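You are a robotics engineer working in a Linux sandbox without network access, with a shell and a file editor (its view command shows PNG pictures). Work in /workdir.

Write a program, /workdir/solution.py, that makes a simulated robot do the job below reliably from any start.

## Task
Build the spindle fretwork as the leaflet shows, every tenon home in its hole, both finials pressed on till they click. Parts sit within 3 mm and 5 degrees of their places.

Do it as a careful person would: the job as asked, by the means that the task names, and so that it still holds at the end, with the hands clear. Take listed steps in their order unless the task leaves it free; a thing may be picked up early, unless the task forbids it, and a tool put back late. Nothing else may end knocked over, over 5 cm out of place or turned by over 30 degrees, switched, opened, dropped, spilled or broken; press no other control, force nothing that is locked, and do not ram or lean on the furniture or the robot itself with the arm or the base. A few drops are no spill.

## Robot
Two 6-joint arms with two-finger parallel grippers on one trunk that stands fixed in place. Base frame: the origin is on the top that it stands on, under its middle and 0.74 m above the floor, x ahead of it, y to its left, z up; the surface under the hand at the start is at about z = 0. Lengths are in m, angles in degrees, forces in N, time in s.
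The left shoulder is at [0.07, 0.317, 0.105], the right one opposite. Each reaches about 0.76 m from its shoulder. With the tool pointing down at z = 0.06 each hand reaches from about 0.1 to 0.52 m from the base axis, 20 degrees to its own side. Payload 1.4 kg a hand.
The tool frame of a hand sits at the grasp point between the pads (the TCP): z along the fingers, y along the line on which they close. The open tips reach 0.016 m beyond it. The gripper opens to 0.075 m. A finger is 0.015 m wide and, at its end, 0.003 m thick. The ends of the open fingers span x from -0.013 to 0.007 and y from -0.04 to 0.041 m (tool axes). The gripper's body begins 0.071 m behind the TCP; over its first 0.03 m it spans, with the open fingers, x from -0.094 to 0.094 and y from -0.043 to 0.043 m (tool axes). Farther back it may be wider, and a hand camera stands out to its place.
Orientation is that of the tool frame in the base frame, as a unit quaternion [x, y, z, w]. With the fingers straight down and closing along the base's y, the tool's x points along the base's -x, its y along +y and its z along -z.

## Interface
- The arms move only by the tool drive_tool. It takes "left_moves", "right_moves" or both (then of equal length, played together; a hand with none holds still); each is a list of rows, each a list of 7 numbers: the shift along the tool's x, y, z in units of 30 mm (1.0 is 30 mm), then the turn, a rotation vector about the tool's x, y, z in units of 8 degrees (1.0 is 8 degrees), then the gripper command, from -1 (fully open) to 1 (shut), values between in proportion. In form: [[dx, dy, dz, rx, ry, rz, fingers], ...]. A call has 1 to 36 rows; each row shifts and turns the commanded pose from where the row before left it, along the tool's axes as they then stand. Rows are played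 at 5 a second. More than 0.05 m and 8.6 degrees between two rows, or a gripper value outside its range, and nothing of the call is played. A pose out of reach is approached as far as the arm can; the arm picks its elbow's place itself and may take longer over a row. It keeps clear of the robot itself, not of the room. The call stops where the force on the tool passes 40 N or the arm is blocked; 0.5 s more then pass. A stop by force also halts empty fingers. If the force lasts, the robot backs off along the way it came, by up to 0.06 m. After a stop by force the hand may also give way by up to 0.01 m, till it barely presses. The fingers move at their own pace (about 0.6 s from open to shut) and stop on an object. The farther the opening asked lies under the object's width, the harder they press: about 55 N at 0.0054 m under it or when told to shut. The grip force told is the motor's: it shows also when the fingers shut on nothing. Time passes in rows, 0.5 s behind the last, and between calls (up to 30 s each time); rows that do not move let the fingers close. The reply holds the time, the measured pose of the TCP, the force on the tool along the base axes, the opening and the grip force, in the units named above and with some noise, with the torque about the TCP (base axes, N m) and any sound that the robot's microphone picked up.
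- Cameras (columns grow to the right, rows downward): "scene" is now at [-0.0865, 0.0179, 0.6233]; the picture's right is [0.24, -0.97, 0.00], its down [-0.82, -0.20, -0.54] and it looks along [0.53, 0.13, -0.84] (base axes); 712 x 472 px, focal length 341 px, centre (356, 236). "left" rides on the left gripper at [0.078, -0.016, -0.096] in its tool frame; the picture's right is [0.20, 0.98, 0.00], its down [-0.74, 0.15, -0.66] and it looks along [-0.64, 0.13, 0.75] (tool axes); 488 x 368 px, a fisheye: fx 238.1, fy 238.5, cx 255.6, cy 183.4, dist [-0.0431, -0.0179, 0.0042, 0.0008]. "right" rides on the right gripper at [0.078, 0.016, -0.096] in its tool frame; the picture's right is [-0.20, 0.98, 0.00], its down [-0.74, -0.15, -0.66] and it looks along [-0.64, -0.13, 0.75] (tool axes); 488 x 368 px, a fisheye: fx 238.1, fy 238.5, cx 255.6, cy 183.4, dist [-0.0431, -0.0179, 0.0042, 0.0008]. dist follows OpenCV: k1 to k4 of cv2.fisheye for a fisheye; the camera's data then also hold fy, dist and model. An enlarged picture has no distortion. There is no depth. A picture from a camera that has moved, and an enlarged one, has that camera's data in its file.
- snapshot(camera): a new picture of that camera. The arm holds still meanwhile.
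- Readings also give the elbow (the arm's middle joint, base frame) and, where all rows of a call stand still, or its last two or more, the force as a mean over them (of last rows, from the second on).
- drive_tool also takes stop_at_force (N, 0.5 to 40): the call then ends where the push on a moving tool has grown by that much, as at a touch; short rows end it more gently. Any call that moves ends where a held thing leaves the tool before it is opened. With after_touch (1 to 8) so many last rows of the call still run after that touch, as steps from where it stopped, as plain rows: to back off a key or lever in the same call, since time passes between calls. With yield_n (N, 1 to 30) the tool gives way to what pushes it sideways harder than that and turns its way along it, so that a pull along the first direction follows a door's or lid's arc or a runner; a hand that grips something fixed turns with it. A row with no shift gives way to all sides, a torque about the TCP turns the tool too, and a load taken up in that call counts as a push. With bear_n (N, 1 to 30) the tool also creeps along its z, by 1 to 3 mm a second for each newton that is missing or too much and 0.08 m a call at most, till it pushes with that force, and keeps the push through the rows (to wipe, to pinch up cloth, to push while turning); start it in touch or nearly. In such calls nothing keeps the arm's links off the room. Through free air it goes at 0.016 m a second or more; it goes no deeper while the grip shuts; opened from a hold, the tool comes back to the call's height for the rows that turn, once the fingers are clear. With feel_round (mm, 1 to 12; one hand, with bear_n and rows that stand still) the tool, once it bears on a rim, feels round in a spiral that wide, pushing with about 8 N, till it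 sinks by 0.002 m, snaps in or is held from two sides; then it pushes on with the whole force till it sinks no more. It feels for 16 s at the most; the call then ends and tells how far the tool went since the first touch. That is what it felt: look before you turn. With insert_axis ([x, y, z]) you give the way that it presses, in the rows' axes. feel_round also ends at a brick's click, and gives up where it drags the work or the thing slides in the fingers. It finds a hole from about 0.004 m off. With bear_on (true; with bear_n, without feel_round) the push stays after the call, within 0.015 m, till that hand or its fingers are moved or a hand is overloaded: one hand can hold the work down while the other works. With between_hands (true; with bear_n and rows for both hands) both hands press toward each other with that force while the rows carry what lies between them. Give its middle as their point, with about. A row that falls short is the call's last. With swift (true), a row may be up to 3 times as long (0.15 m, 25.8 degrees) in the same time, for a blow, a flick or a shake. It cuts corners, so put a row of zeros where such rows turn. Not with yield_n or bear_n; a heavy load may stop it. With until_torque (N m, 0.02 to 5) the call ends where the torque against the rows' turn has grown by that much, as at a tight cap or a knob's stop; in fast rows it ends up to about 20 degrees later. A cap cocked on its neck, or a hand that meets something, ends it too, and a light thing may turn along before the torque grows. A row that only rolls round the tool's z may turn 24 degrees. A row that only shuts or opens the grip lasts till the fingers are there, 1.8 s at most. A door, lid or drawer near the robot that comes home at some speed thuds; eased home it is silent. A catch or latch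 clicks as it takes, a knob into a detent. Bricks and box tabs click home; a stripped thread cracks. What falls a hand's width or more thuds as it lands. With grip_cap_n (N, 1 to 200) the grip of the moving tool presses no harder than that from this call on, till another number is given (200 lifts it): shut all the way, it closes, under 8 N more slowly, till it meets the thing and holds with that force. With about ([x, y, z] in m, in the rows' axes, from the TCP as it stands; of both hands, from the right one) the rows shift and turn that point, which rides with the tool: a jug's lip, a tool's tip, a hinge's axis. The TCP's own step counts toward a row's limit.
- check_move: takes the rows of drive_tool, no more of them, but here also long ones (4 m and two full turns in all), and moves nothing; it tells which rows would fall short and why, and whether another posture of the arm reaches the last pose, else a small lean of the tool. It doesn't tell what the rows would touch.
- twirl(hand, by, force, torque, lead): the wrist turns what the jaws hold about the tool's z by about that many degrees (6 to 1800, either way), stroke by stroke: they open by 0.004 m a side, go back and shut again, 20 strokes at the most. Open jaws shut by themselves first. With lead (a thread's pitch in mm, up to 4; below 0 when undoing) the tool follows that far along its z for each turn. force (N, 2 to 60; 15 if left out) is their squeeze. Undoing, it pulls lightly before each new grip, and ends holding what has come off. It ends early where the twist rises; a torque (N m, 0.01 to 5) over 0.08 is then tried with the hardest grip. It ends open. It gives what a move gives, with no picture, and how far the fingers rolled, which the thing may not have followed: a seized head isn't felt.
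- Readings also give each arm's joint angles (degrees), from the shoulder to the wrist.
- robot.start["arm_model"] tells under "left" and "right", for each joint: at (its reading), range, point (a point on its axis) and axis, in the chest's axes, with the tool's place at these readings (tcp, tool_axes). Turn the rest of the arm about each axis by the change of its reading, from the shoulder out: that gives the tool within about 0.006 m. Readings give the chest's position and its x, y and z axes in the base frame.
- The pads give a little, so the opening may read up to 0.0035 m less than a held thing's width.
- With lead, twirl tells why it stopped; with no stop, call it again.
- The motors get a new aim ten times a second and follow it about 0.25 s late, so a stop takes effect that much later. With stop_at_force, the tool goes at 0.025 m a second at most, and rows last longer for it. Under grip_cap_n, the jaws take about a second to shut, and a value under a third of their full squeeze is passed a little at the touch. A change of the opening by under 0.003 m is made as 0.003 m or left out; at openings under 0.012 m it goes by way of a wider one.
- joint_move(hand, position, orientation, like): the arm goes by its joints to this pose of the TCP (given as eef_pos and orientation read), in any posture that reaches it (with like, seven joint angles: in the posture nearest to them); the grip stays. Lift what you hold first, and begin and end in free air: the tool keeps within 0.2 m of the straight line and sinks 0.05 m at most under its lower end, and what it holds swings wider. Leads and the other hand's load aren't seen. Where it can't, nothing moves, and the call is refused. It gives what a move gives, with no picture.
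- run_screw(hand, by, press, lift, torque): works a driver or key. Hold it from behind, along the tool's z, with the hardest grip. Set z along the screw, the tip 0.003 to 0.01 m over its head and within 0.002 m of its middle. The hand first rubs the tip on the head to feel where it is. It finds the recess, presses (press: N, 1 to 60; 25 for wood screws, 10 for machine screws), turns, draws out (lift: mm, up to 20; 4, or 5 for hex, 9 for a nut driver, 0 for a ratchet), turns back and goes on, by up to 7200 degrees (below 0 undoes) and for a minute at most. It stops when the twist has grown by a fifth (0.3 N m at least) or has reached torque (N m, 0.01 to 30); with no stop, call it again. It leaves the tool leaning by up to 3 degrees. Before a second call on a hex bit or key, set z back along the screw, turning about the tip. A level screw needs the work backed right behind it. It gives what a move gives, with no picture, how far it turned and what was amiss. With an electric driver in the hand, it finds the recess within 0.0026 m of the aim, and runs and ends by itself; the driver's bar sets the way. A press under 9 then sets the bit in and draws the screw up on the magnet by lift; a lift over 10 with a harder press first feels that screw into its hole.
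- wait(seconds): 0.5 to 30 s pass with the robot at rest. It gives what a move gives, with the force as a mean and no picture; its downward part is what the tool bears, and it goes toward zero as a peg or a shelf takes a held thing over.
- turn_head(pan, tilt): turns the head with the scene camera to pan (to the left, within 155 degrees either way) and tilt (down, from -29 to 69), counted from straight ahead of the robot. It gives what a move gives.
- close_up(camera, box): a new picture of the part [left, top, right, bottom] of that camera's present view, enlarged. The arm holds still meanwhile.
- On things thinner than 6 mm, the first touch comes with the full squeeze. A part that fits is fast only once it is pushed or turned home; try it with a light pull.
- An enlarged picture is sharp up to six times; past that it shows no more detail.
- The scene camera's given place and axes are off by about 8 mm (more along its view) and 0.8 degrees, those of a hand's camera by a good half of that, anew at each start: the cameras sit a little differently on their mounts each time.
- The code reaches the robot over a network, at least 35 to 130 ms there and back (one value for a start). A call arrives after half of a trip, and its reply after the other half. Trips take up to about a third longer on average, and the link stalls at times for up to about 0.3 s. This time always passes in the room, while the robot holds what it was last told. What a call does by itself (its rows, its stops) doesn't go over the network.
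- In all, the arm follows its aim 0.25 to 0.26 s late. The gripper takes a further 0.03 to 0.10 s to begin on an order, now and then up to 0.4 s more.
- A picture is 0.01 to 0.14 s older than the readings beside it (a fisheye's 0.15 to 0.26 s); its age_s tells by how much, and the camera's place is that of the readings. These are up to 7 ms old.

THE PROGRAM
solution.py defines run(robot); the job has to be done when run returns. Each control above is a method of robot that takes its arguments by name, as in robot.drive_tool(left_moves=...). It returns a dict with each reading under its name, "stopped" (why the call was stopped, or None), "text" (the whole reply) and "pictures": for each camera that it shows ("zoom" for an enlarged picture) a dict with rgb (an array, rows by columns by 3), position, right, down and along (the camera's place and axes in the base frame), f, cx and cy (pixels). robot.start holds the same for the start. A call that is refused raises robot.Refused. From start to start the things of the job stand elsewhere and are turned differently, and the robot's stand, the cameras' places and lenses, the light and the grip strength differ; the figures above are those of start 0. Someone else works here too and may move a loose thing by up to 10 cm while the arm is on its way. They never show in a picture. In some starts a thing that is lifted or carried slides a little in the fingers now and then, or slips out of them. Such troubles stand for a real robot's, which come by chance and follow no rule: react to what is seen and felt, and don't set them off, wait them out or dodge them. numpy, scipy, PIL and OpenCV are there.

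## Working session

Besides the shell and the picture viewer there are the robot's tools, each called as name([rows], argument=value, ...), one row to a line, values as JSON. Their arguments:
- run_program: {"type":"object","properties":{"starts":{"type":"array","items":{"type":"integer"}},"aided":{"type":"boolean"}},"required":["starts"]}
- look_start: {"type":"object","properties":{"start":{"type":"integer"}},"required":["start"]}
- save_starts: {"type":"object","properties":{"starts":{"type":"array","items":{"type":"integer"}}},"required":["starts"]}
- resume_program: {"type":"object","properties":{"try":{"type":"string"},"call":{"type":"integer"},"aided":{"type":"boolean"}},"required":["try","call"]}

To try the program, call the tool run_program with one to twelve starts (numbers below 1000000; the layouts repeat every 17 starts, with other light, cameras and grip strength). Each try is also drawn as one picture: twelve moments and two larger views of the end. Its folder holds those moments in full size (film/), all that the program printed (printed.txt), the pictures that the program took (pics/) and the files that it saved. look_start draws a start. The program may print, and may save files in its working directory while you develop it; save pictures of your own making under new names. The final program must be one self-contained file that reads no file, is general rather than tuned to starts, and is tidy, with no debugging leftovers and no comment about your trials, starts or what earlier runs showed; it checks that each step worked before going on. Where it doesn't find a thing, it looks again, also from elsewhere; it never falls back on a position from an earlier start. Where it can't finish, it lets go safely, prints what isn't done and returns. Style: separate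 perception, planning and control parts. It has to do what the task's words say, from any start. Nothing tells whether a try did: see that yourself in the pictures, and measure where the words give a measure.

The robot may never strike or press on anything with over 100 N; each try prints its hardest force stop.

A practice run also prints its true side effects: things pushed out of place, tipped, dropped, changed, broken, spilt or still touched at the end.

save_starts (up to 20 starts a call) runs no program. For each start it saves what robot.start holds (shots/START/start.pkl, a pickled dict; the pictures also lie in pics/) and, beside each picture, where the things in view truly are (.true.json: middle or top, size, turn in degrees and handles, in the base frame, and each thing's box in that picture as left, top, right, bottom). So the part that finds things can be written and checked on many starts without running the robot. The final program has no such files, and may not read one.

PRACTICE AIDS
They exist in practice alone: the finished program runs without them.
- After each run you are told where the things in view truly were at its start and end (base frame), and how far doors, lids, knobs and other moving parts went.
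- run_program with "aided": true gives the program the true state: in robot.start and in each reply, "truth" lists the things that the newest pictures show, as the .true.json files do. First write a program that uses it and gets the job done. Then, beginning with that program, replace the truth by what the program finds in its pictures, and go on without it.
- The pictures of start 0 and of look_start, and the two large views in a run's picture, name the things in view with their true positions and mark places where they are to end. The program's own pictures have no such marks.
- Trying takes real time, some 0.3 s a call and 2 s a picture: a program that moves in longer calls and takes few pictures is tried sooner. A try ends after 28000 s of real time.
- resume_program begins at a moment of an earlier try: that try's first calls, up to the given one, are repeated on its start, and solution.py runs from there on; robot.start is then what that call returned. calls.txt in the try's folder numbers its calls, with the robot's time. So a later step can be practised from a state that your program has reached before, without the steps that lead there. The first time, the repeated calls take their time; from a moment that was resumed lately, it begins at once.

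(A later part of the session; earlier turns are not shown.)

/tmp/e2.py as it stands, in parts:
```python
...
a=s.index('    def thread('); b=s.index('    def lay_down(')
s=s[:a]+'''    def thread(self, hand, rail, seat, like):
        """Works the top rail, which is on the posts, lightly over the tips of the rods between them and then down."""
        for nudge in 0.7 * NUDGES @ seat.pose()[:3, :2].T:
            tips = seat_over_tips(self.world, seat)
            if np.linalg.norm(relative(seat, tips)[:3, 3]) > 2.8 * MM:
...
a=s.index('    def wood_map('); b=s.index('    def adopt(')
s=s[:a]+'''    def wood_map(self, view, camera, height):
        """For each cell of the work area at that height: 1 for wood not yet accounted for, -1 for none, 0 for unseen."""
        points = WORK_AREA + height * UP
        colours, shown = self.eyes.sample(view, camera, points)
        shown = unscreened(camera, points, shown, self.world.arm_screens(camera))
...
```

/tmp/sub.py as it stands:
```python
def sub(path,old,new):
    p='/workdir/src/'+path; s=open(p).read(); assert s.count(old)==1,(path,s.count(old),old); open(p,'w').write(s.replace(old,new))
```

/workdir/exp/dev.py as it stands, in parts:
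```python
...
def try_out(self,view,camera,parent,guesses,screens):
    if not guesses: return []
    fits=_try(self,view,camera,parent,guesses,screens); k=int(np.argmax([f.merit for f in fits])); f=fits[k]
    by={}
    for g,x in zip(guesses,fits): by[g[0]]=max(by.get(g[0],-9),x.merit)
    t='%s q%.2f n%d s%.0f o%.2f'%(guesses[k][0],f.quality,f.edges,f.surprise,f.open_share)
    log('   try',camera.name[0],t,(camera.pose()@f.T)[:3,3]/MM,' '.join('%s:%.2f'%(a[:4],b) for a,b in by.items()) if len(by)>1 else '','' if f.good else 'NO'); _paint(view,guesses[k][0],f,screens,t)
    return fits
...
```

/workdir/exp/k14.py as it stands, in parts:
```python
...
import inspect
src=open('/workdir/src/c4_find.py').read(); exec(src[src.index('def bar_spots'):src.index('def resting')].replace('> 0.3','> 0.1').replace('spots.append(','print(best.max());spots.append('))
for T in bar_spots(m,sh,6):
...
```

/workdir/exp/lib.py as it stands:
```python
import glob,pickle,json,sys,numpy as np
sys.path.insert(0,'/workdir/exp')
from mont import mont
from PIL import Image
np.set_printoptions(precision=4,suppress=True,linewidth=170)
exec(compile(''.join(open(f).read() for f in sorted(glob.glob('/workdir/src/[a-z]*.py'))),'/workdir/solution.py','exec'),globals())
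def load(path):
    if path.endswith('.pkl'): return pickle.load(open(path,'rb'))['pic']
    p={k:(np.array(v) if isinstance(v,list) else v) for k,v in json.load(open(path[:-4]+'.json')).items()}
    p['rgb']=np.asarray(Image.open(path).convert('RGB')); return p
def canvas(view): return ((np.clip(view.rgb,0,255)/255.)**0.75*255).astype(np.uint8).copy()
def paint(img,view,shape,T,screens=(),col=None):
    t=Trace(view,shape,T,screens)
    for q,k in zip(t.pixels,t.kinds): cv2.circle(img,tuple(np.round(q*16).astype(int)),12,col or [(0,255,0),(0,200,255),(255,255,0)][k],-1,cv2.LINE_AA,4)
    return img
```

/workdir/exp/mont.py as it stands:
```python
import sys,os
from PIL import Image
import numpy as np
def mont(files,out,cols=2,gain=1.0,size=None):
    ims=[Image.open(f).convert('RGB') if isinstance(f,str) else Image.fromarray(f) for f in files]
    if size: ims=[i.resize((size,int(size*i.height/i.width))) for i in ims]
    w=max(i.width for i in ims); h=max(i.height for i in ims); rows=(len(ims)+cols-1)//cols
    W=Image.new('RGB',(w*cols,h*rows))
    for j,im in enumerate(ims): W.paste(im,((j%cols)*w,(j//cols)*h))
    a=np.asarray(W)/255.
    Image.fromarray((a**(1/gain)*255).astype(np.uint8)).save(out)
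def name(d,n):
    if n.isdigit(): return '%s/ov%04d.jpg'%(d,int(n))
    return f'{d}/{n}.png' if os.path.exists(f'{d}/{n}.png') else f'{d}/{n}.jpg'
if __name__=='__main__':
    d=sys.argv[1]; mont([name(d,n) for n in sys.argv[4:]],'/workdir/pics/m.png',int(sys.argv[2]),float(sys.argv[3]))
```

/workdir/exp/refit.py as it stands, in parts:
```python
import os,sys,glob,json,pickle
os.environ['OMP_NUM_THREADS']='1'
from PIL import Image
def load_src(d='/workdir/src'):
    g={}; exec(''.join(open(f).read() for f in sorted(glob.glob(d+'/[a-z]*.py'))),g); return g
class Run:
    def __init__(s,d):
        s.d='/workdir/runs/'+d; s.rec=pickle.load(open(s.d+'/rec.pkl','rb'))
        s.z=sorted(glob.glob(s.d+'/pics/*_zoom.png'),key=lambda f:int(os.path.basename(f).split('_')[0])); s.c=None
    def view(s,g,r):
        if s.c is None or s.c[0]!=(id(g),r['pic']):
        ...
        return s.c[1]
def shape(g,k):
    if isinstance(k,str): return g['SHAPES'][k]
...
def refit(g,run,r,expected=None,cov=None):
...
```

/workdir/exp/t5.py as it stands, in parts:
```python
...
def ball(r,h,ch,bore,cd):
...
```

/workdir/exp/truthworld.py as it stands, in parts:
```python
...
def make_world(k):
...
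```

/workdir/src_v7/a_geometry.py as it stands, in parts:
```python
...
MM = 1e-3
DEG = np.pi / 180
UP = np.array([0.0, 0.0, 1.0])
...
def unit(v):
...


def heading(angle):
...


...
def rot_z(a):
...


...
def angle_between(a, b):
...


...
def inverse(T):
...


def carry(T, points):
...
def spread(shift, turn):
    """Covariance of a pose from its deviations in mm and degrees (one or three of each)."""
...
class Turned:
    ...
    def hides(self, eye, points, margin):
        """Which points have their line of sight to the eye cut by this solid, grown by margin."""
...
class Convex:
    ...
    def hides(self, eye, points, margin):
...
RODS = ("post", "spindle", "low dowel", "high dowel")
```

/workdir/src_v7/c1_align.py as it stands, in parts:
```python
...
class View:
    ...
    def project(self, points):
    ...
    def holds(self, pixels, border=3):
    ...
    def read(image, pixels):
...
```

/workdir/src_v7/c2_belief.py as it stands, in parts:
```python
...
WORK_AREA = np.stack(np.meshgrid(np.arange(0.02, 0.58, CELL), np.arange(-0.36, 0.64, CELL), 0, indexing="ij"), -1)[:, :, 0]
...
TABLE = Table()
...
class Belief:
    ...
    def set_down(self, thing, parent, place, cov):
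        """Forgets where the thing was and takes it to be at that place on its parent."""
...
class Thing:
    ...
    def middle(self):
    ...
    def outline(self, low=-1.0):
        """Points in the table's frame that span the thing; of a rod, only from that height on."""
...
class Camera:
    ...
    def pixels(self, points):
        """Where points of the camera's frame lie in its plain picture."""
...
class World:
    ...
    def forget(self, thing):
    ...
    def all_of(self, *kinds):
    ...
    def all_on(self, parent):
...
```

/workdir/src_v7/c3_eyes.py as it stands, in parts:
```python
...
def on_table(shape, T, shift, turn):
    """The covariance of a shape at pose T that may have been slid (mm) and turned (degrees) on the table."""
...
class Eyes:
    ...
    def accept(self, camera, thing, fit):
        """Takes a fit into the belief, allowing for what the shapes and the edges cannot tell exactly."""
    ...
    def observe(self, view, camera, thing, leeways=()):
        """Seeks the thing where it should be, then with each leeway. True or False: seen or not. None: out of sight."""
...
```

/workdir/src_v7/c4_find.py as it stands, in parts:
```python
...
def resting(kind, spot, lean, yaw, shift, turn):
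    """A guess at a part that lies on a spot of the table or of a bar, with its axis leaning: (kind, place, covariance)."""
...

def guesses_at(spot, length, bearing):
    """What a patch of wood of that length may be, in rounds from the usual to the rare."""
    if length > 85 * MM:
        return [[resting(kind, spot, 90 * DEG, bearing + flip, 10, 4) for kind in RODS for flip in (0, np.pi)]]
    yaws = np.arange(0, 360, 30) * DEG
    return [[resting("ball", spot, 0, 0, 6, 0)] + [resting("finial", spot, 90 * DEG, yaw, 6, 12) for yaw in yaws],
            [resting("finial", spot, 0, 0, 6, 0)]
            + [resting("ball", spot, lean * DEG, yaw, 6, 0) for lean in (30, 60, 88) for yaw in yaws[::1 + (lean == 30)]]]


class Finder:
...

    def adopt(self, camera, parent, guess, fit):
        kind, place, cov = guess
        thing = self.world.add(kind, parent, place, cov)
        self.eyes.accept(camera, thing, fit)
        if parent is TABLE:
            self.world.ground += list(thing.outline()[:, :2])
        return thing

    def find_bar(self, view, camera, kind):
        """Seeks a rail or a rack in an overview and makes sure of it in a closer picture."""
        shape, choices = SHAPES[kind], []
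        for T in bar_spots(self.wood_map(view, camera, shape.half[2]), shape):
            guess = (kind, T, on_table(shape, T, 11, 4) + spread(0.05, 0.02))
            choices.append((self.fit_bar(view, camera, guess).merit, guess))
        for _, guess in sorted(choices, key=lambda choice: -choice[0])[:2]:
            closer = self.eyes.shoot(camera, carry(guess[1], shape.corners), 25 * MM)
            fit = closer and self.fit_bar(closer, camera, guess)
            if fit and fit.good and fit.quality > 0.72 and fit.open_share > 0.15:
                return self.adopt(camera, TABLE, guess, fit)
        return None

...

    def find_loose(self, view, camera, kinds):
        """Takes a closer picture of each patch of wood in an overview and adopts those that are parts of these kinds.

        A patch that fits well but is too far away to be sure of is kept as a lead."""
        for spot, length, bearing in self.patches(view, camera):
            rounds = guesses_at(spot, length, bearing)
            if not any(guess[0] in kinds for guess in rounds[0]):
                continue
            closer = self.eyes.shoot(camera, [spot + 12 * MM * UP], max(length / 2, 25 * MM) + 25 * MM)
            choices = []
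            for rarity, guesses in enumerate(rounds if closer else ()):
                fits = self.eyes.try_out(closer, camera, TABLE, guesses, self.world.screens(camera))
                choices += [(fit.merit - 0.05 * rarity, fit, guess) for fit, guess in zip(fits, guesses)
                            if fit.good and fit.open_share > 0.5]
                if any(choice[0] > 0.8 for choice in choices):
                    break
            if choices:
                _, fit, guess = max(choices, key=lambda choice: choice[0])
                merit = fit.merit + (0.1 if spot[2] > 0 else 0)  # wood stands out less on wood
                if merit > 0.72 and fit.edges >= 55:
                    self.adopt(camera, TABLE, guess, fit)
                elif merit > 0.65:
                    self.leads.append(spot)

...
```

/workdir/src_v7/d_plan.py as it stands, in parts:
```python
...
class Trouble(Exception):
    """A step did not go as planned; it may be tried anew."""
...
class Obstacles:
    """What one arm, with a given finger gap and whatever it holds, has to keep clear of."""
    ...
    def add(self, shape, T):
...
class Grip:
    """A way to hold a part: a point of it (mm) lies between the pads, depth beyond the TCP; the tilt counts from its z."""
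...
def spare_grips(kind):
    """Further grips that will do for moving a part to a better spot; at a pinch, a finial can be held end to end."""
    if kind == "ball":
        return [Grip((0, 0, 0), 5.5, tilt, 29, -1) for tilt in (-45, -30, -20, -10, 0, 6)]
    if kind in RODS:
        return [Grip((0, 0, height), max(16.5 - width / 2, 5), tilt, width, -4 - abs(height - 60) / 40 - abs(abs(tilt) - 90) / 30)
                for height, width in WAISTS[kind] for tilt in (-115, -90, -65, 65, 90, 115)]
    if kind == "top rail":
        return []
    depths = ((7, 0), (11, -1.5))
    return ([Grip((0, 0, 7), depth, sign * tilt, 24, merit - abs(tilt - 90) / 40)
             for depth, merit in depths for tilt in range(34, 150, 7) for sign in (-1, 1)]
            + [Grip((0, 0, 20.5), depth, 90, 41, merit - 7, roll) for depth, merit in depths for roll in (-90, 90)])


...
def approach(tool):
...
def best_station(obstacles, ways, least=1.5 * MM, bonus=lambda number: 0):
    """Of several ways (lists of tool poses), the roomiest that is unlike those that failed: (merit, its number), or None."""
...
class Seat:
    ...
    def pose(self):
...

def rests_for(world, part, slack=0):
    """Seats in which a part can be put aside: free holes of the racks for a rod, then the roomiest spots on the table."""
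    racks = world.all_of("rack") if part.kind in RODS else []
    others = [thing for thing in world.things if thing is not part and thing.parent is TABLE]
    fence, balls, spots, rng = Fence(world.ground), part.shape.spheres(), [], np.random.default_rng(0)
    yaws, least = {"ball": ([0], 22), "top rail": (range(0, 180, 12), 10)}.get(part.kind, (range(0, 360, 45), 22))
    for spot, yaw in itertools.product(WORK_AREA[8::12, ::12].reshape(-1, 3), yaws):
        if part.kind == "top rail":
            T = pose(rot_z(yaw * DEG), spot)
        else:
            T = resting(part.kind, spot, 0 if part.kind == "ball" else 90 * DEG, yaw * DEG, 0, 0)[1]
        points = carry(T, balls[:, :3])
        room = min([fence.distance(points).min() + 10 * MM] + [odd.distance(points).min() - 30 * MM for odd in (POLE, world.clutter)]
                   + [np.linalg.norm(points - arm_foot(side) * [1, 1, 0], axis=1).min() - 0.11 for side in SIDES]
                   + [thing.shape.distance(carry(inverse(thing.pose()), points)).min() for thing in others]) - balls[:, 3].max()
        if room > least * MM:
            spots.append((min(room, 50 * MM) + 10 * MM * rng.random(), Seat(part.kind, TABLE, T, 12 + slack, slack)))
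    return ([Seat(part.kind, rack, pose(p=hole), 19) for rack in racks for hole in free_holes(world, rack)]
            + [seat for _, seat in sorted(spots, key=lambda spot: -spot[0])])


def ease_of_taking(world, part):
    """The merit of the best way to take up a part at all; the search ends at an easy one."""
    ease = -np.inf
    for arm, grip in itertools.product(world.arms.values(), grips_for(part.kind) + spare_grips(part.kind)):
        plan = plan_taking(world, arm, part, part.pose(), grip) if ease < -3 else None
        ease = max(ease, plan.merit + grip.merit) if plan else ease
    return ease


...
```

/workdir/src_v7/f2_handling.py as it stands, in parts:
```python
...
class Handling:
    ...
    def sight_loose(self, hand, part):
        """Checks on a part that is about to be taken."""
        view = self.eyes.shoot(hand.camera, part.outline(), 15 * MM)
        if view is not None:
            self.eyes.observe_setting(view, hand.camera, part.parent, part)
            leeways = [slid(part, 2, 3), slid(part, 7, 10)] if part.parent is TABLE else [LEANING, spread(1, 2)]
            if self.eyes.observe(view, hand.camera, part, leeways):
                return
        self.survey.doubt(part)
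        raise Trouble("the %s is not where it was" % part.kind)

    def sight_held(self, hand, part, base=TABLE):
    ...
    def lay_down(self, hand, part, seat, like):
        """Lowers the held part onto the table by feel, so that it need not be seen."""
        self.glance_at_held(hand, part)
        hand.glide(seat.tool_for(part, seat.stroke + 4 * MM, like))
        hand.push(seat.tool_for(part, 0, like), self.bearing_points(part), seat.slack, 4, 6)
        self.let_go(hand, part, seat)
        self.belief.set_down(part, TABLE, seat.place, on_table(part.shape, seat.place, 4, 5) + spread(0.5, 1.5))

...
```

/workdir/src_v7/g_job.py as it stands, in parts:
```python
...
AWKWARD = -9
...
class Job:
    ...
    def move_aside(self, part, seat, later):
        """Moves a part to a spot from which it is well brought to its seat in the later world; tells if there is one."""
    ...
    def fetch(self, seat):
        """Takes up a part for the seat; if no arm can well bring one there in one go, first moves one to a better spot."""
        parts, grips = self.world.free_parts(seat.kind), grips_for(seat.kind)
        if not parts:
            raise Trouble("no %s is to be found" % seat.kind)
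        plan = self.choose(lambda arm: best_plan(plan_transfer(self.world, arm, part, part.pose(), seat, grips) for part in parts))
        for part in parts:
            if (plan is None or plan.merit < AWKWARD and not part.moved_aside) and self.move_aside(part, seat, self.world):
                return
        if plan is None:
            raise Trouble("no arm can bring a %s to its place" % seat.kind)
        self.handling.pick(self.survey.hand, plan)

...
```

```bash
cd /workdir && cat > exp/b1.py <<'EOF'
from refit import *
import collections
g=load_src(); np=g['np']; MM=g['MM']; DEG=g['DEG']; carry=g['carry']; inverse=g['inverse']; unit=g['unit']
k=np.arange(1200)+0.5; z=1-k/600
COMPASS=np.c_[np.sqrt(1-z*z)*np.cos(2.39996*k),np.sqrt(1-z*z)*np.sin(2.39996*k),z]
def find_bore(view,T,screens):
    ways=COMPASS[COMPASS@unit(inverse(T)[:3,3])>0.2]
    apart=ways@ways.T; stats=[]
    for radius,zone in ((12.8*MM,apart>np.cos(16*DEG)),(15*MM,(apart<np.cos(32*DEG))&(apart>np.cos(44*DEG)))):
        points=carry(T,radius*ways); pixels=view.project(points); shown=view.holds(pixels)
        for screen,place in screens:
            shown&=~screen.hides(inverse(place)[:3,3],carry(inverse(place),points),1.2*MM)
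        light=view.read(view.traits,pixels[None])[0,:,0]
        w=zone&shown; n=w.sum(1)+1e-9; mean=w@light/n; sd=np.sqrt(np.maximum(w@light**2/n-mean**2,0))
        stats.append((mean,sd,n))
    (im,isd,inn),(om,osd,on)=stats
    c=np.where((inn>17)&(on>38),om-osd-im-isd,-9)
    return ways[c.argmax()],c.max(),inn[c.argmax()],on[c.argmax()]
rows=[]
for d in sys.argv[1:]:
    run=Run(d)
    best={}
    for r in run.rec['fits']:
        if r['kind']=='ball' and r['q']>0.55 and r['s']<25 and not set(r['who'])&{'gauge','observe_setting'}:
            key=(r['pic'],)+tuple(np.round(r['T'][:3,3]*30))
            if key not in best or r['q']>best[key]['q']: best[key]=r
    for r in best.values():
        v=run.view(g,r); w,c,a,b=find_bore(v,r['T'],[(shape(g,k),T) for k,T in r['screens']])
        ang=np.degrees(np.arccos(abs(w[2]))); px=v.focal*0.015/np.linalg.norm(r['T'][:3,3])
        who=[x for x in r['who'] if x in('sight_held','sight_loose','find_loose','check_on')]
        rows.append((d,r['call'],who[0] if who else r['who'],c,ang,px,np.linalg.norm(r['T'][:3,3]),r['q'],np.degrees(np.arccos(abs(unit(inverse(r['T'])[:3,3])[2])))))
pickle.dump(rows,open('/tmp/b1.pkl','wb'))
for who in ('find_loose','check_on','sight_loose','sight_held'):
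    R=[r for r in rows if r[2]==who and r[0]!='032_start66']
    if not R: continue
    c=np.array([r[3] for r in R]); a=np.array([r[4] for r in R])
    print(who,len(R),'c pct',np.percentile(c,[5,25,50,75,95]).round(2),'ok(<15deg)',(a<15).sum(),'err of ok',np.percentile(a[a<15],[50,90]).round(1) if (a<15).any() else '', 'c of ok',np.percentile(c[a<15],[5,25,50]).round(2) if (a<15).any() else '')
    print('   worst', [(r[0],r[1],round(r[3],2),round(r[4])) for r in sorted([r for r in R if r[4]>=15],key=lambda r:-r[3])[:8]])
print([(r[1],r[2][:7],round(r[3],2),round(r[4])) for r in rows if r[0]=='032_start66' and 360<r[1]<500])
EOF
cd exp && OMP_NUM_THREADS=1 python b1.py $(cd ../runs; for d in 030_* 032_*; do [ -f $d/rec.pkl ] && echo $d; done) 2>&1 | sed 's/np.float[0-9]*(\([^)]*\))/\1/g' | cut -c1-900
```

```text
find_loose 86 c pct [0.01 0.59 0.82 0.9  1.15] ok(<15deg) 75 err of ok [7.8 8.4] c of ok [0.43 0.74 0.83]
   worst [('030_start53', 37, 1.2, 69), ('030_start51', 74, 0.26, 85), ('032_start80', 15, 0.12, 58), ('032_start77', 55, 0.08, 69), ('030_start60', 45, 0.03, 20), ('030_start60', 44, 0.01, 40), ('032_start79', 10, 0.01, 39), ('032_start77', 56, -0.02, 88)]
check_on 13 c pct [0.58 0.78 0.86 1.05 1.07] ok(<15deg) 8 err of ok [7.7 8.4] c of ok [0.5  0.72 0.79]
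   worst [('030_start53', 472, 1.08, 63), ('030_start53', 481, 1.07, 63), ('030_start53', 463, 1.06, 63), ('030_start53', 454, 0.99, 65), ('030_start53', 445, 0.97, 65)]
sight_loose 151 c pct [0.24 0.44 0.6  0.77 0.96] ok(<15deg) 147 err of ok [7.8 9.7] c of ok [0.27 0.46 0.61]
   worst [('032_start74', 321, 0.25, 15), ('032_start77', 364, 0.23, 17), ('032_start80', 438, 0.14, 43), ('030_start51', 407, 0.1, 69)]
sight_held 251 c pct [0.13 0.2  0.28 0.38 0.53] ok(<15deg) 77 err of ok [6.2 8.4] c of ok [0.14 0.33 0.44]
   worst [('030_start55', 429, 0.59, 64), ('030_start50', 287, 0.58, 68), ('030_start60', 464, 0.48, 17), ('030_start59', 492, 0.44, 58), ('030_start48', 467, 0.43, 63), ('032_start75', 436, 0.43, 59), ('030_start54', 362, 0.43, 63), ('030_start60', 466, 0.42, 18)]
[(368, 'find_lo', 0.43, 63), (377, 'sight_l', 0.88, 8), (379, 'sight_l', 0.51, 8), (384, 'sight_h', 0.25, 8), (386, 'sight_h', 0.23, 54), (389, 'sight_h', 0.31, 10), (456, 'sight_l', 0.67, 69), (458, 'sight_l', 0.38, 63), (462, 'sight_h', 0.35, 66), (464, 'sight_h', 0.41, 81), (467, 'sight_h', 0.52, 81), (474, 'sight_h', 0.44, 78), (477, 'sight_h', 0.44, 78), (484, 'sight_h', 0.49, 81), (488, 'sight_h', 0.47, 78), (498, 'sight_h', 0.46, 78)]
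```

```bash
cd /workdir && python - <<'EOF'
import sys; sys.path.insert(0,'exp')
from mont import mont
fs=['runs/030_start55/ov0429.jpg','runs/030_start50/ov0287.jpg','runs/030_start60/ov0464.jpg','runs/030_start59/ov0492.jpg','runs/032_start75/ov0436.jpg','runs/032_start66/ov0384.jpg','runs/032_start74/ov0321.jpg','runs/032_start80/ov0438.jpg']
mont(fs,'pics/m.png',4,1.2,400)
EOF
```

```text
(no output)
```

View /workdir/pics/m.png

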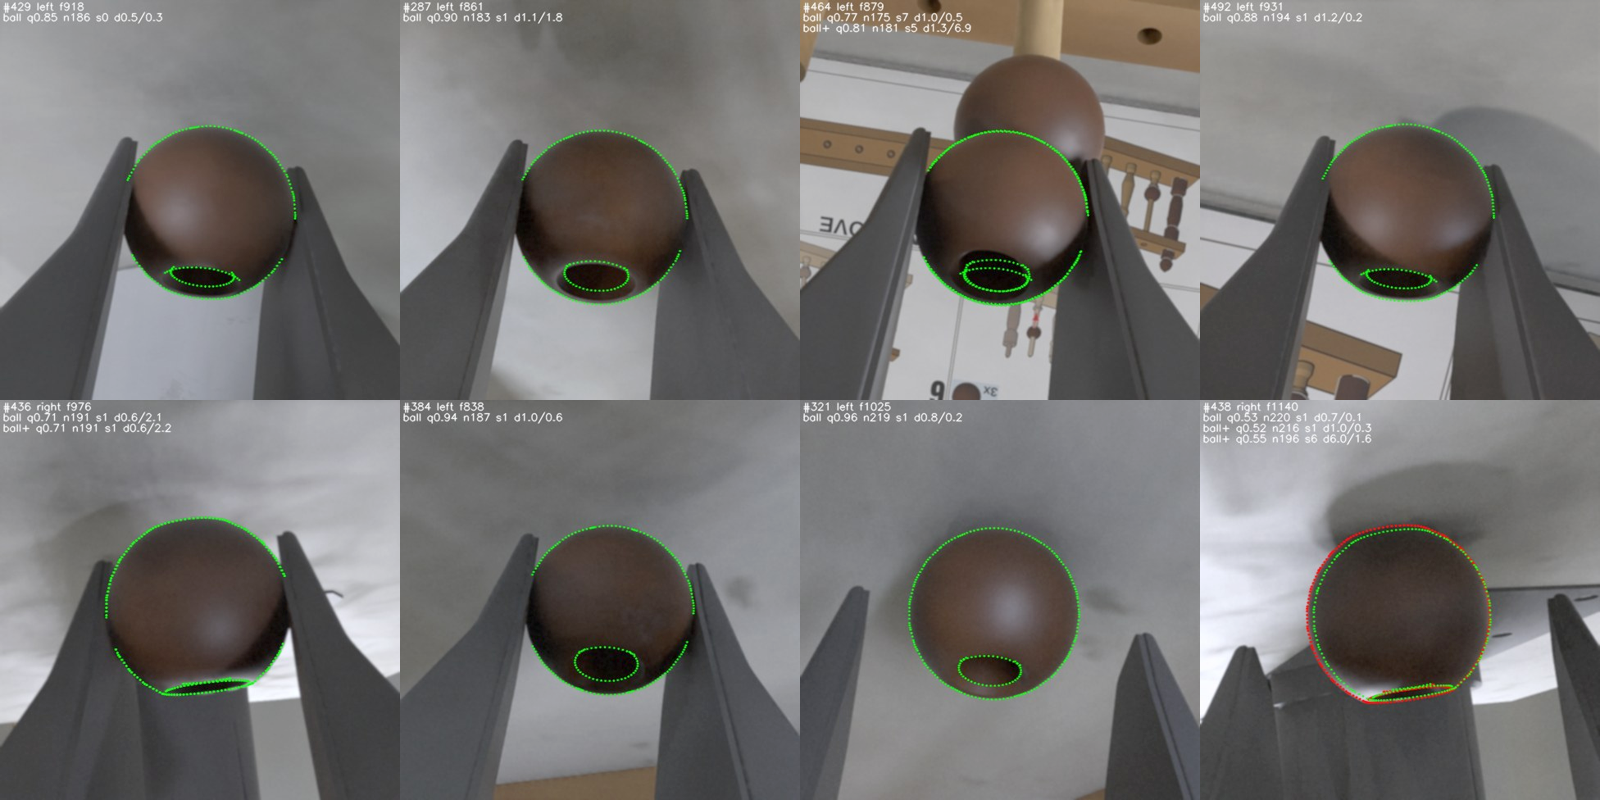

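```bash
cd /workdir && cat > exp/b2.py <<'EOF'
from refit import *
g=load_src(); np=g['np']; MM=g['MM']; DEG=g['DEG']; carry=g['carry']; inverse=g['inverse']; unit=g['unit']; UP=g['UP']; heading=g['heading']
SP=np.array([heading(a*np.pi/8) for a in range(16)])
def contrast(view,T,screens):
    eye=inverse(T)[:3,3]; up=UP*np.sign(eye[2]); ob=np.degrees(np.arccos(unit(eye)@up))
    inner=np.r_[1.5*SP[::2],3.5*SP]*MM+12*MM*up; outer=(8.8*SP+12.1*up)*MM
    pts=np.r_[inner,outer]; P=carry(T,pts); px=view.project(P); shown=view.holds(px)
    shown[24:]&=(unit(outer)*unit(eye-outer)).sum(1)>0.15
    for s,pl in screens: shown&=~s.hides(inverse(pl)[:3,3],carry(inverse(pl),P),1.2*MM)
    L=view.read(view.traits,px[None])[0,:,0]
    if shown[:24].sum()<16 or shown[24:].sum()<6: return np.nan,ob
    return np.percentile(L[24:][shown[24:]],35)-np.percentile(L[:24][shown[:24]],40),ob
rows=[]; rng=np.random.default_rng(0)
for d in sys.argv[1:]:
    run=Run(d); best={}
    for r in run.rec['fits']:
        if r['kind']=='ball' and r['q']>0.7 and r['s']<25 and set(r['who'])&{'sight_loose','find_loose','check_on'} and 'observe_setting' not in r['who']:
            key=(r['pic'],)+tuple(np.round(r['T'][:3,3]*30))
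            if key not in best or r['q']>best[key]['q']: best[key]=r
    for r in best.values():
        v=run.view(g,r); sc=[(shape(g,k),T) for k,T in r['screens']]; c,ob=contrast(v,r['T'],sc)
        who=[x for x in r['who'] if x in('sight_loose','find_loose','check_on')][0]
        null=[contrast(v,r['T']@g['pose'](g['rot_exp'](heading(rng.uniform(0,7))*rng.uniform(45,90)*DEG)),sc) for _ in range(8)]
        rows.append((d,r['call'],who,c,ob,null))
for who in ('find_loose','check_on','sight_loose'):
    R=[r for r in rows if r[2]==who and r[0] not in('032_start66','030_start53')]
    for lo,hi in ((0,25),(25,45),(45,55),(55,62),(62,70),(70,90)):
        c=np.array([r[3] for r in R if lo<=r[4]<hi]); n=np.array([x[0] for r in R for x in r[5] if lo<=x[1]<hi]); n=n[~np.isnan(n)]
        print(who,lo,hi,len(c),'nan',np.isnan(c).sum(),np.nanpercentile(c,[0,5,25,50]).round(2) if len(c) and not np.isnan(c).all() else '','null',len(n),np.percentile(n,[50,90,99,100]).round(2) if len(n) else '')
    print('   worst',[(r[0],r[1],round(r[3],2),round(r[4])) for r in sorted([r for r in R if r[3]==r[3] and r[4]<65],key=lambda r:r[3])[:6]])
print([(r[0][-2:],r[1],round(r[3],2),round(r[4])) for r in rows if r[0]=='032_start66' and 360<r[1]<500 or r[0]=='030_start53' and r[1]<100])
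EOF
cd exp && OMP_NUM_THREADS=1 python b2.py $(cd ../runs; for d in 026_* 028_* 030_* 032_*; do [ -f $d/rec.pkl ] && echo $d; done) 2>&1 | sed 's/np.float[0-9]*(\([^)]*\))/\1/g' | cut -c1-500
```

```text
find_loose 0 25 54 nan 0 [0.46 0.52 0.61 0.76] null 42 [-0.17 -0.05  0.04  0.08]
find_loose 25 45 76 nan 0 [0.84 0.93 1.03 1.09] null 196 [-0.05  0.11  0.32  0.41]
find_loose 45 55 17 nan 2 [0.88 0.95 1.1  1.21] null 163 [-0.01  0.11  0.17  0.21]
find_loose 55 62 0 nan 0  null 114 [0.01 0.08 0.16 0.2 ]
find_loose 62 70 0 nan 0  null 170 [0.01 0.09 0.13 0.15]
find_loose 70 90 8 nan 2 [-0.01 -0.01 -0.    0.01] null 533 [0.01 0.07 0.14 0.22]
   worst [('030_start55', 11, 0.46, 15), ('026_start27', 11, 0.51, 18), ('026_start24', 12, 0.51, 18), ('032_start73', 11, 0.53, 18), ('030_start61', 11, 0.54, 18), ('028_start39', 11, 0.54, 17)]
check_on 0 25 16 nan 0 [0.51 0.52 0.77 0.8 ] null 7 [-0.29 -0.12 -0.12 -0.12]
check_on 25 45 18 nan 0 [0.79 0.8  0.86 1.04] null 33 [-0.04  0.09  0.11  0.12]
check_on 45 55 4 nan 0 [0.82 0.82 0.83 0.97] null 35 [-0.02  0.07  0.15  0.17]
check_on 55 62 0 nan 0  null 38 [-0.    0.12  0.19  0.21]
check_on 62 70 0 nan 0  null 43 [0.03 0.1  0.15 0.17]
check_on 70 90 0 nan 0  null 143 [0.01 0.07 0.13 0.16]
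   worst [('026_start27', 271, 0.51, 18), ('032_start73', 322, 0.52, 18), ('028_start37', 54, 0.73, 20), ('026_start30', 404, 0.77, 24), ('026_start25', 296, 0.77, 21), ('026_start19', 247, 0.77, 25)]
sight_loose 0 25 10 nan 0 [0.59 0.61 0.64 0.7 ] null 228 [-0.19 -0.03  0.07  0.1 ]
sight_loose 25 45 6 nan 0 [0.77 0.82 1.   1.12] null 425 [-0.05  0.1   0.24  0.33]
sight_loose 45 55 184 nan 0 [0.43 0.55 0.72 0.85] null 285 [0.01 0.13 0.24 0.37]
sight_loose 55 62 71 nan 0 [0.28 0.38 0.62 0.81] null 247 [0.02 0.14 0.26 0.28]
sight_loose 62 70 12 nan 0 [0.53 0.57 0.71 0.75] null 275 [0.02 0.11 0.21 0.23]
sight_loose 70 90 0 nan 0  null 793 [0.02 0.1  0.28 0.41]
   worst [('026_start23', 268, 0.28, 59), ('032_start77', 364, 0.31, 56), ('032_start77', 331, 0.36, 56), ('026_start17', 377, 0.36, 58), ('028_start34', 488, 0.39, 59), ('030_start51', 407, 0.42, 62)]
[('53', 12, 0.97, 23), ('53', 13, 1.08, 26), ('53', 15, nan, 48), ('53', 37, 1.34, 48), ('53', 37, 0.01, 73), ('66', 368, 0.09, 44), ('66', 377, 1.06, 39), ('66', 379, 0.64, 46), ('66', 456, 0.2, 40), ('66', 458, 0.02, 46)]
```

```bash
cd /workdir && cat exp/s1.py | cut -c1-260; cat exp/full.py exp/e41.py | cut -c1-200
```

```text
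# stress: a part lands at a random spot at its stage; can it be fetched, and are there routes?
from truthworld import *
import time,os
np.set_printoptions(precision=0,suppress=True,linewidth=200)
def tilt_of(g): return round((180-np.degrees(np.arctan2(g.tool[0,2],g.tool[2,2]))+180)%360-180)
kinds=sys.argv[1].split(','); N=int(sys.argv[2]); seed=int(sys.argv[3]); stats=collections.Counter()
def route(w,a,s,gl,gap,what,notes):
    t0=time.process_time()
    try: plan_route(Obstacles(w,a,gap),s,gl,np.random.default_rng(0))
    except Trouble: notes.append('NOROUTE-'+what)
    dt=time.process_time()-t0; stats['rt']+=dt
    if dt>8: notes.append('%s %.0fs'%(what,dt))
def execute(w,p,seat,notes):
    a,part=p.arm,p.part; T=part.pose()@p.tool
    route(w,a,PARKED[a.side],a.joints_at(backed_off(T)),p.grip.opening,'pick',notes)
    level=0 if part.parent is TABLE else .026
    up=shifted(T,(level+.012-part.outline()[:,2].min())*UP); a.joints=a.joints_at(up)
    if a.joints is None: a.joints=a.joints_at(T)
    w.belief.set_down(part,a,inverse(p.tool),spread(1,1))
    lv=plan_leaving(w,a,part,seat,p.grip,p.tool)
    if lv is None: notes.append('NOLEAVE')
    else:
        like=seat.pose()@lv.tool
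        route(w,a,a.joints,a.joints_at(seat.tool_for(part,seat.stroke+HOVER,like)),p.grip.width,'carry',notes)
    w.belief.set_down(part,seat.base,seat.place,spread(1,1)); a.joints=PARKED[a.side]
    if lv: route(w,a,a.joints_at(backed_off(shifted(like,seat.slack*UP))),a.joints,p.grip.opening,'home',notes)
for n in range(seed,seed+N):
    rng=np.random.default_rng(n); k=n%17; w,start=make_world(k)
    for t in w.all_on(TABLE): w.ground+=list(t.outline()[:,:2])
    for a in w.arms.values():
        rows=np.r_[a.offsets.rows,a.foot.rows]; d=rng.multivariate_normal(np.zeros(12),w.belief.cov[np.ix_(rows,rows)])
        a.offsets.value=a.offsets.nudged(d[:6]); a.foot.value=a.foot.nudged(d[6:])
    steps=[s for s in STEPS if s[0] in kinds or 'rod' in kinds and s[0] in RODS]; step=steps[rng.integers(len(steps))]
    for kind,hole in STEPS[:STEPS.index(step)]:
        seat=seat_for(w,kind,hole); parts=w.free_parts(kind)
        if parts: w.belief.set_down(parts[rng.integers(len(parts))],seat.base,seat.place,spread(1,1))
        else: w.add(kind,seat.base,seat.place,spread(1,1))
    seat=seat_for(w,*step); parts=w.free_parts(step[0])
    if not parts: continue
    part=parts[rng.integers(len(parts))]
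    for o in parts:
        if o is not part: w.forget(o)
    o=part.middle()
    while True:
        r=rng.random(); c=o if r<.5 else o+rng.random()*(seat.pose()[:3,3]-o)
        spot=c+heading(rng.uniform(0,7))*rng.uniform(.02,.1); yaw=rng.uniform(0,7)
        T=pose(rot_z(yaw*.1)@part.pose()[:3,:3],spot*[1,1,0]) if part.kind=='top rail' else resting(part.kind,spot,0 if part.kind=='ball' else 90*DEG,yaw,0,0)[1]
        B=part.shape.spheres(); P=carry(T,B[:,:3])
        if min((t.shape.distance(carry(inverse(t.pose()),P))-B[:,3]).min() for t in w.things if t is not part)>float(os.environ.get('GAP',10))*MM and P[:,0].min()>.03 and min(np.linalg.norm(P[:,:2]-f,axis=1).min() for f in ((.06,.3),(.06,-.3),(0,0)))>.09: brea
    gap=min((t.shape.distance(carry(inverse(t.pose()),P))-B[:,3]).min() for t in w.things if t is not part)
    w.belief.set_down(part,TABLE,T,spread(1,1)); w.ground+=list(part.outline()[:,:2]); notes=[]; t0=time.process_time(); at=part.middle()/MM
    f=lambda:best_plan(plan_transfer(w,a,part,part.pose(),seat,grips_for(part.kind)) for a in w.arms.values())
    p=f(); how='direct'
    if p is None or p.merit<AWKWARD:
        rl=plan_relay(w,w,part,seat)
        if rl:
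            execute(w,plan_transfer(w,rl[0].arm,part,part.pose(),rl[1],[rl[0].grip]) or rl[0],rl[1],notes); p=f(); how='relay'
    if p: execute(w,p,seat,notes)
    else: how='NONE' if how=='direct' else 'NONE2'
    stats[how]+=1; stats['noroute']+=any('NO' in x for x in notes)
    if notes or 'NONE' in how: print(n,'L%d'%k,step,at,'rail',w.all_of('bottom rail')[0].middle()[:2]/MM,'gap %.0f'%(gap/MM),how,notes,'%.0fs'%(time.process_time()-t0),flush=True)
print(kinds,dict(stats))
MOST_SETBACKS=6
def run(robot): main(robot,Job.do)

_sb=Handling.start_ball
def start_ball(self,hand,ball,seat,seated,like):
    side=unit(like[:3,0]*[1,1,0])*(8*MM if Spy.calls%2 else -8*MM)
    h=hand.push(seated,self.bearing_points(ball),seat.stroke-9*MM,np.inf,8)
    if h>seat.stroke-10*MM:
        log('FORCE COCK'); hand.push(shifted(seated,side),self.bearing_points(ball),seat.stroke-13*MM,np.inf,16,8)
        self.belief.loosen(ball.place, in_fingers(ball, 2, 5)); self.belief.loosen(seat.base.place, LEANING); self.glance_at_held(hand,ball,seat.base)
    return _sb(self,hand,ball,seat,seated,like)
Handling.start_ball=start_ball
_adv=Job.advance
class Done(Exception): pass
def advance(self,kind,hole):
    if kind=='top rail': raise Done()
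    _adv(self,kind,hole)
Job.advance=advance
MOST_SETBACKS=4
def body(J):
    try: J.do()
    except Done: print('balls done')
def run(robot): main(robot,body)
```

```bash
cd /tmp && cat > ed1.py <<'EOF'
from sub import sub
sub('c4_find.py','''def guesses_at(spot, length, bearing):
    """What a patch of wood of that length may be, in rounds from the usual to the rare."""
    if length > 85 * MM:
        return [[resting(kind, spot, 90 * DEG, bearing + flip, 10, 4) for kind in RODS for flip in (0, np.pi)]]
    yaws = np.arange(0, 360, 30) * DEG
    return [[resting("ball", spot, 0, 0, 6, 0)] + [resting("finial", spot, 90 * DEG, yaw, 6, 12) for yaw in yaws],
            [resting("finial", spot, 0, 0, 6, 0)]
            + [resting("ball", spot, lean * DEG, yaw, 6, 0) for lean in (30, 60, 88) for yaw in yaws[::1 + (lean == 30)]]]
''','''def tipped_balls(spot, shift):
    return [resting("ball", spot, lean * DEG, yaw * DEG, shift, 0)
            for lean, step, end in ((30, 60, 360), (60, 30, 360), (90, 30, 180)) for yaw in range(0, end, step)]


def guesses_at(spot, length, bearing):
    """What a patch of wood of that length may be, in rounds from the usual to the rare."""
    if length > 85 * MM:
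        return [[resting(kind, spot, 90 * DEG, bearing + flip, 10, 4) for kind in RODS for flip in (0, np.pi)]]
    finials = [resting("finial", spot, 90 * DEG, yaw * DEG, 6, 12) for yaw in range(0, 360, 30)]
    return [[resting("ball", spot, 0, 0, 6, 0)] + finials, [resting("finial", spot, 0, 0, 6, 0)] + tipped_balls(spot, 6)]


def bore_lack(view, T, screens):
    """From 0 to 1: how far a ball at pose T fails to show a dark bore where it should; midway where that cannot be seen."""
    eye, spokes = inverse(T)[:3, 3], np.array([heading(angle) for angle in np.arange(16) * np.pi / 8])
    mouth, shades = 12 * MM * UP * np.sign(eye[2]), []
    for ring, share in ((mouth + 3 * MM * spokes, 40), (mouth + 8.8 * MM * spokes, 35)):
        points = carry(T, ring[(unit(ring) * unit(eye - ring)).sum(1) > 0.15])
        points = points[view.holds(view.project(points))]
        for screen, place in screens:
            points = points[~screen.hides(inverse(place)[:3, 3], carry(inverse(place), points), 1.2 * MM)]
        if len(points) < 7 or angle_between(eye, mouth) > 68 * DEG:
            return 0.4
        shades.append(np.percentile(view.read(view.traits, view.project(points)[None])[..., 0], share))
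    return np.clip((0.45 - (shades[1] - shades[0])) / 0.3, 0, 1)


def worth(view, kind, fit, screens):
    """The merit of a loose part's fit; the outline of a ball tells too little of which way it lies."""
    return fit.merit - (0.25 * bore_lack(view, fit.T, screens) if kind == "ball" else 0)
''')
sub('c4_find.py','''    def find_loose(self, view, camera, kinds):''','''    def make_out(self, view, camera, rounds, screens):
        """The best of the guesses at a loose part: (worth, fit, guess), or None. Rarer rounds are tried only if need be."""
        choices = []
        for rarity, guesses in enumerate(rounds):
            fits = self.eyes.try_out(view, camera, TABLE, guesses, screens)
            choices += [(worth(view, guess[0], fit, screens) - 0.05 * rarity, fit, guess) for fit, guess in zip(fits, guesses)
                        if fit.good and fit.open_share > 0.5]
            if any(choice[0] > 0.8 for choice in choices):
                break
        return max(choices, key=lambda choice: choice[0], default=None)

    def turn_ball(self, view, camera, ball):
        """Makes out anew which way a loose ball lies if it does not show its bore; tells if it lies otherwise than believed."""
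        screens, present = self.world.screens(camera, ball), self.eyes.fit(view, camera, ball)
        if bore_lack(view, present.T, screens) < 0.3:
            return False
        spot = ball.middle() - 14 * MM * UP
        best = self.make_out(view, camera, [[resting("ball", spot, 0, 0, 2, 0)] + tipped_balls(spot, 2)], screens)
        if best is None or best[0] < worth(view, "ball", present, screens) + 0.08 or abs(best[1].T[:3, 2] @ present.T[:3, 2]) > 0.96:
            return False
        self.world.forget(ball)
        self.adopt(camera, best[2], best[1])
        return True

    def find_loose(self, view, camera, kinds):''')
sub('c4_find.py','''            choices = []
            for rarity, guesses in enumerate(rounds if closer else ()):
                fits = self.eyes.try_out(closer, camera, TABLE, guesses, self.world.screens(camera))
                choices += [(fit.merit - 0.05 * rarity, fit, guess) for fit, guess in zip(fits, guesses)
                            if fit.good and fit.open_share > 0.5]
                if any(choice[0] > 0.8 for choice in choices):
                    break
            if choices:
                _, fit, guess = max(choices, key=lambda choice: choice[0])
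                merit''','''            best = closer and self.make_out(closer, camera, rounds, self.world.screens(camera))
            if best:
                _, fit, guess = best
                merit''')
sub('c4_find.py','''                    self.adopt(camera, TABLE, guess, fit)
                elif''','''                    self.adopt(camera, guess, fit)
                elif''')
sub('c4_find.py','''                return self.adopt(camera, TABLE, guess, fit)''','''                return self.adopt(camera, guess, fit)''')
sub('c4_find.py','''    def adopt(self, camera, parent, guess, fit):
        kind, place, cov = guess
        thing = self.world.add(kind, parent, place, cov)
        self.eyes.accept(camera, thing, fit)
        if parent is TABLE:
            self.world.ground += list(thing.outline()[:, :2])
        return thing''','''    def adopt(self, camera, guess, fit):
        kind, place, cov = guess
        thing = self.world.add(kind, TABLE, place, cov)
        self.eyes.accept(camera, thing, fit)
        self.world.ground += list(thing.outline()[:, :2])
        return thing''')
sub('f2_handling.py','''            if self.eyes.observe(view, hand.camera, part, leeways):
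                return
''','''            if self.eyes.observe(view, hand.camera, part, leeways):
                if part.kind == "ball" and self.survey.finder.turn_ball(view, hand.camera, part):
                    raise Trouble("the ball lies otherwise than it seemed")
                return
''')
sub('g_job.py','''        """Takes up a part for the seat; if no arm can well bring one there in one go, first moves one to a better spot."""''','''        """Takes up a part for the seat; if no arm can well bring one there in one go, first moves one to a better spot.

        A tipped ball is first stood on the table, which sets its bore truly upright."""''')
sub('g_job.py','''            if (plan is None or plan.merit < AWKWARD and not part.moved_aside) and self.move_aside(part, seat, self.world):
                return''','''            awkward = plan is None or plan.merit < AWKWARD and not part.moved_aside or plan.part is part and is_tipped_ball(part)
            if awkward and self.move_aside(part, seat, self.world):
                return''')
sub('d_plan.py','''def ease_of_taking(world, part):''','''def is_tipped_ball(part):
    return part.kind == "ball" and abs(part.pose()[2, 2]) < np.cos(15 * DEG)


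def ease_of_taking(world, part):''')
EOF
python ed1.py && cd /workdir && grep -n "adopt(" src/*.py exp/dev.py exp/watch.py; 
sed -e "s/resting(part.kind,spot,0 if part.kind=='ball' else 90\*DEG,yaw,0,0)/resting(part.kind,spot,rng.uniform(35,90)*DEG if part.kind=='ball' else 90*DEG,yaw,0,0)/" -e "s/if p is None or p.merit<AWKWARD:/if p is None or p.merit<AWKWARD or is_tipped_ball(part):/" exp/s1.py > exp/s3.py
cd exp; (OMP_NUM_THREADS=1 timeout 550 python s3.py ball 30 0 > /tmp/s3a.txt 2>&1 &) ; OMP_NUM_THREADS=1 timeout 550 python s3.py ball 30 100 > /tmp/s3b.txt 2>&1; sleep 10; cat /tmp/s3a.txt /tmp/s3b.txt | cut -c1-200
```

```text
src/c4_find.py:135:    def adopt(self, camera, guess, fit):
src/c4_find.py:152:                return self.adopt(camera, guess, fit)
src/c4_find.py:191:        self.adopt(camera, best[2], best[1])
src/c4_find.py:208:                    self.adopt(camera, guess, fit)
0 L0 ('ball', 2) [ 294. -201.   28.] rail [311. 213.] gap 100 NONE [] 1s
19 L2 ('ball', 4) [417. 580.  28.] rail [359. 188.] gap 93 NONE [] 12s
['ball'] {'NONE': 2, 'noroute': 0, 'rt': 154.90236227499992, 'direct': 13, 'relay': 15}
102 L0 ('ball', 2) [ 273. -196.   28.] rail [311. 213.] gap 95 NONE [] 1s
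['ball'] {'rt': 173.72570496799997, 'relay': 17, 'noroute': 0, 'NONE': 1, 'direct': 12}
```

```bash
cd /workdir/exp && cat > b3.py <<'EOF'
from truthworld import *
w,start=make_world(0)
for t in w.all_on(TABLE): w.ground+=list(t.outline()[:,:2])
ball=w.all_of('ball')[0]; w.things=[ball]
for spot in ((.2,.1),(.3,.2),(.4,.3),(.45,.05),(.3,.5),(.15,.5)):
    out=[]
    for tilt in (-70,-62,-55,-45,-38,-30,-20,0,20,30,36,40,45,55):
        g=Grip((0,0,0),5.5,tilt,29,0); T=pose(p=[*spot,.013]); a=w.arms['left']
        ob=Obstacles(w,a,g.opening,loaded=False,ignore=[ball]).add(ball.shape,T)
        ok=[best_station(ob,[approach(T@pose(rot_z(y*DEG))@g.tool)]) for y in range(0,360,10)]
        out.append('%d:%d'%(tilt,sum(o is not None for o in ok)))
    print(spot,' '.join(out))
EOF
OMP_NUM_THREADS=1 python b3.py
```

```text
(0.2, 0.1) -70:0 -62:0 -55:0 -45:0 -38:11 -30:16 -20:28 0:26 20:22 30:17 36:12 40:11 45:9 55:0
(0.3, 0.2) -70:0 -62:0 -55:0 -45:0 -38:16 -30:20 -20:27 0:25 20:22 30:20 36:19 40:18 45:16 55:0
(0.4, 0.3) -70:0 -62:0 -55:0 -45:0 -38:12 -30:14 -20:18 0:25 20:23 30:21 36:19 40:19 45:19 55:0
(0.45, 0.05) -70:0 -62:0 -55:0 -45:0 -38:7 -30:8 -20:7 0:11 20:19 30:18 36:18 40:17 45:17 55:0
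(0.3, 0.5) -70:0 -62:0 -55:0 -45:0 -38:7 -30:8 -20:7 0:7 20:1 30:2 36:6 40:8 45:9 55:0
(0.15, 0.5) -70:0 -62:0 -55:0 -45:0 -38:8 -30:12 -20:14 0:22 20:16 30:13 36:12 40:12 45:11 55:0
```

```bash
cd /tmp && cat > ed2.py <<'EOF'
from sub import sub
sub('d_plan.py','''def is_tipped_ball(part):
    return part.kind == "ball" and abs(part.pose()[2, 2]) < np.cos(15 * DEG)


def ease_of_taking(world, part):''','''def ease_of_taking(world, part):''')
sub('d_plan.py','''def rests_for(world, part, slack=0):''','''def is_tipped_ball(part):
    return part.kind == "ball" and abs(part.pose()[2, 2]) < np.cos(15 * DEG)


def ways_to_lie(part):
    """The leans and headings (degrees) in which a part can be left on the table; a ball that leans a little rights itself."""
    if part.kind == "ball":
        return [(0, 0)] + [(17, yaw) for yaw in range(0, 360, 45) if is_tipped_ball(part)]
    return [(0, yaw) for yaw in range(0, 180, 12)] if part.kind == "top rail" else [(90, yaw) for yaw in range(0, 360, 45)]


def rests_for(world, part, slack=0):''')
sub('d_plan.py','''    yaws, least = {"ball": ([0], 22), "top rail": (range(0, 180, 12), 10)}.get(part.kind, (range(0, 360, 45), 22))
    for spot, yaw in itertools.product(WORK_AREA[8::12, ::12].reshape(-1, 3), yaws):
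        if part.kind == "top rail":
            T = pose(rot_z(yaw * DEG), spot)
        else:
            T = resting(part.kind, spot, 0 if part.kind == "ball" else 90 * DEG, yaw * DEG, 0, 0)[1]
''','''    for spot, (lean, yaw) in itertools.product(WORK_AREA[8::12, ::12].reshape(-1, 3), ways_to_lie(part)):
        T = pose(rot_z(yaw * DEG), spot) if part.kind == "top rail" else resting(part.kind, spot, lean * DEG, yaw * DEG, 0, 0)[1]
''')
sub('d_plan.py','''        if room > least * MM:''','''        if room > (10 if part.kind == "top rail" else 22) * MM:''')
sub('d_plan.py','''for tilt in (-45, -30, -20, -10, 0, 6)]''','''for tilt in (-53, -45, -37, -30, -20, -10, 0, 6)]''')
sub('f2_handling.py','''        self.belief.set_down(part, TABLE, seat.place, on_table(part.shape, seat.place, 4, 5) + spread(0.5, 1.5))''','''        place = resting("ball", seat.place[:3, 3] * [1, 1, 0], 0, 0, 0, 0)[1] if part.kind == "ball" else seat.place
        self.belief.set_down(part, TABLE, place, on_table(part.shape, place, 4, 5) + spread(0.5, 1.5))''')
EOF
python ed2.py && cd /workdir/exp && python - <<'EOF'
s=open('s3.py').read()
s=s.replace("rl[1],notes); p=f(); how='relay'","rl[1],notes); part.place.value=pose(p=[*part.place.value[:2,3],.013]); p=f(); how='relay'")
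s=s.replace("rng.uniform(35,90)*DEG","np.arccos(rng.uniform(0,.85))")
s=s.replace("if notes or 'NONE' in how: print(n,","if notes or how!='relay' or time.process_time()-t0>25: print(n,'lean %.0f'%np.degrees(np.arccos(abs(T[2,2]))),")
open('s3.py','w').write(s)
EOF
(OMP_NUM_THREADS=1 timeout 560 python s3.py ball 30 0 > /tmp/s3a.txt 2>&1 &) ; OMP_NUM_THREADS=1 timeout 560 python s3.py ball 30 100 > /tmp/s3b.txt 2>&1; sleep 10; cat /tmp/s3a.txt /tmp/s3b.txt | cut -c1-200
```

```text
1 lean 60 L1 ('ball', 6) [537. 276.  28.] rail [282.  98.] gap 25 direct [] 81s
5 lean 65 L5 ('ball', 4) [373. 207. 112.] rail [320. 190.] gap 26 direct [] 67s
18 lean 70 L1 ('ball', 2) [191. 112.  61.] rail [282.  98.] gap 49 relay [] 28s
22 lean 81 L5 ('ball', 4) [363. 145. 110.] rail [320. 190.] gap 16 direct [] 64s
100 lean 86 L15 ('ball', 6) [109. 118.  28.] rail [281. 192.] gap 85 relay [] 26s
125 lean 47 L6 ('ball', 2) [239. -50.  28.] rail [318. 110.] gap 29 direct [] 111s
```

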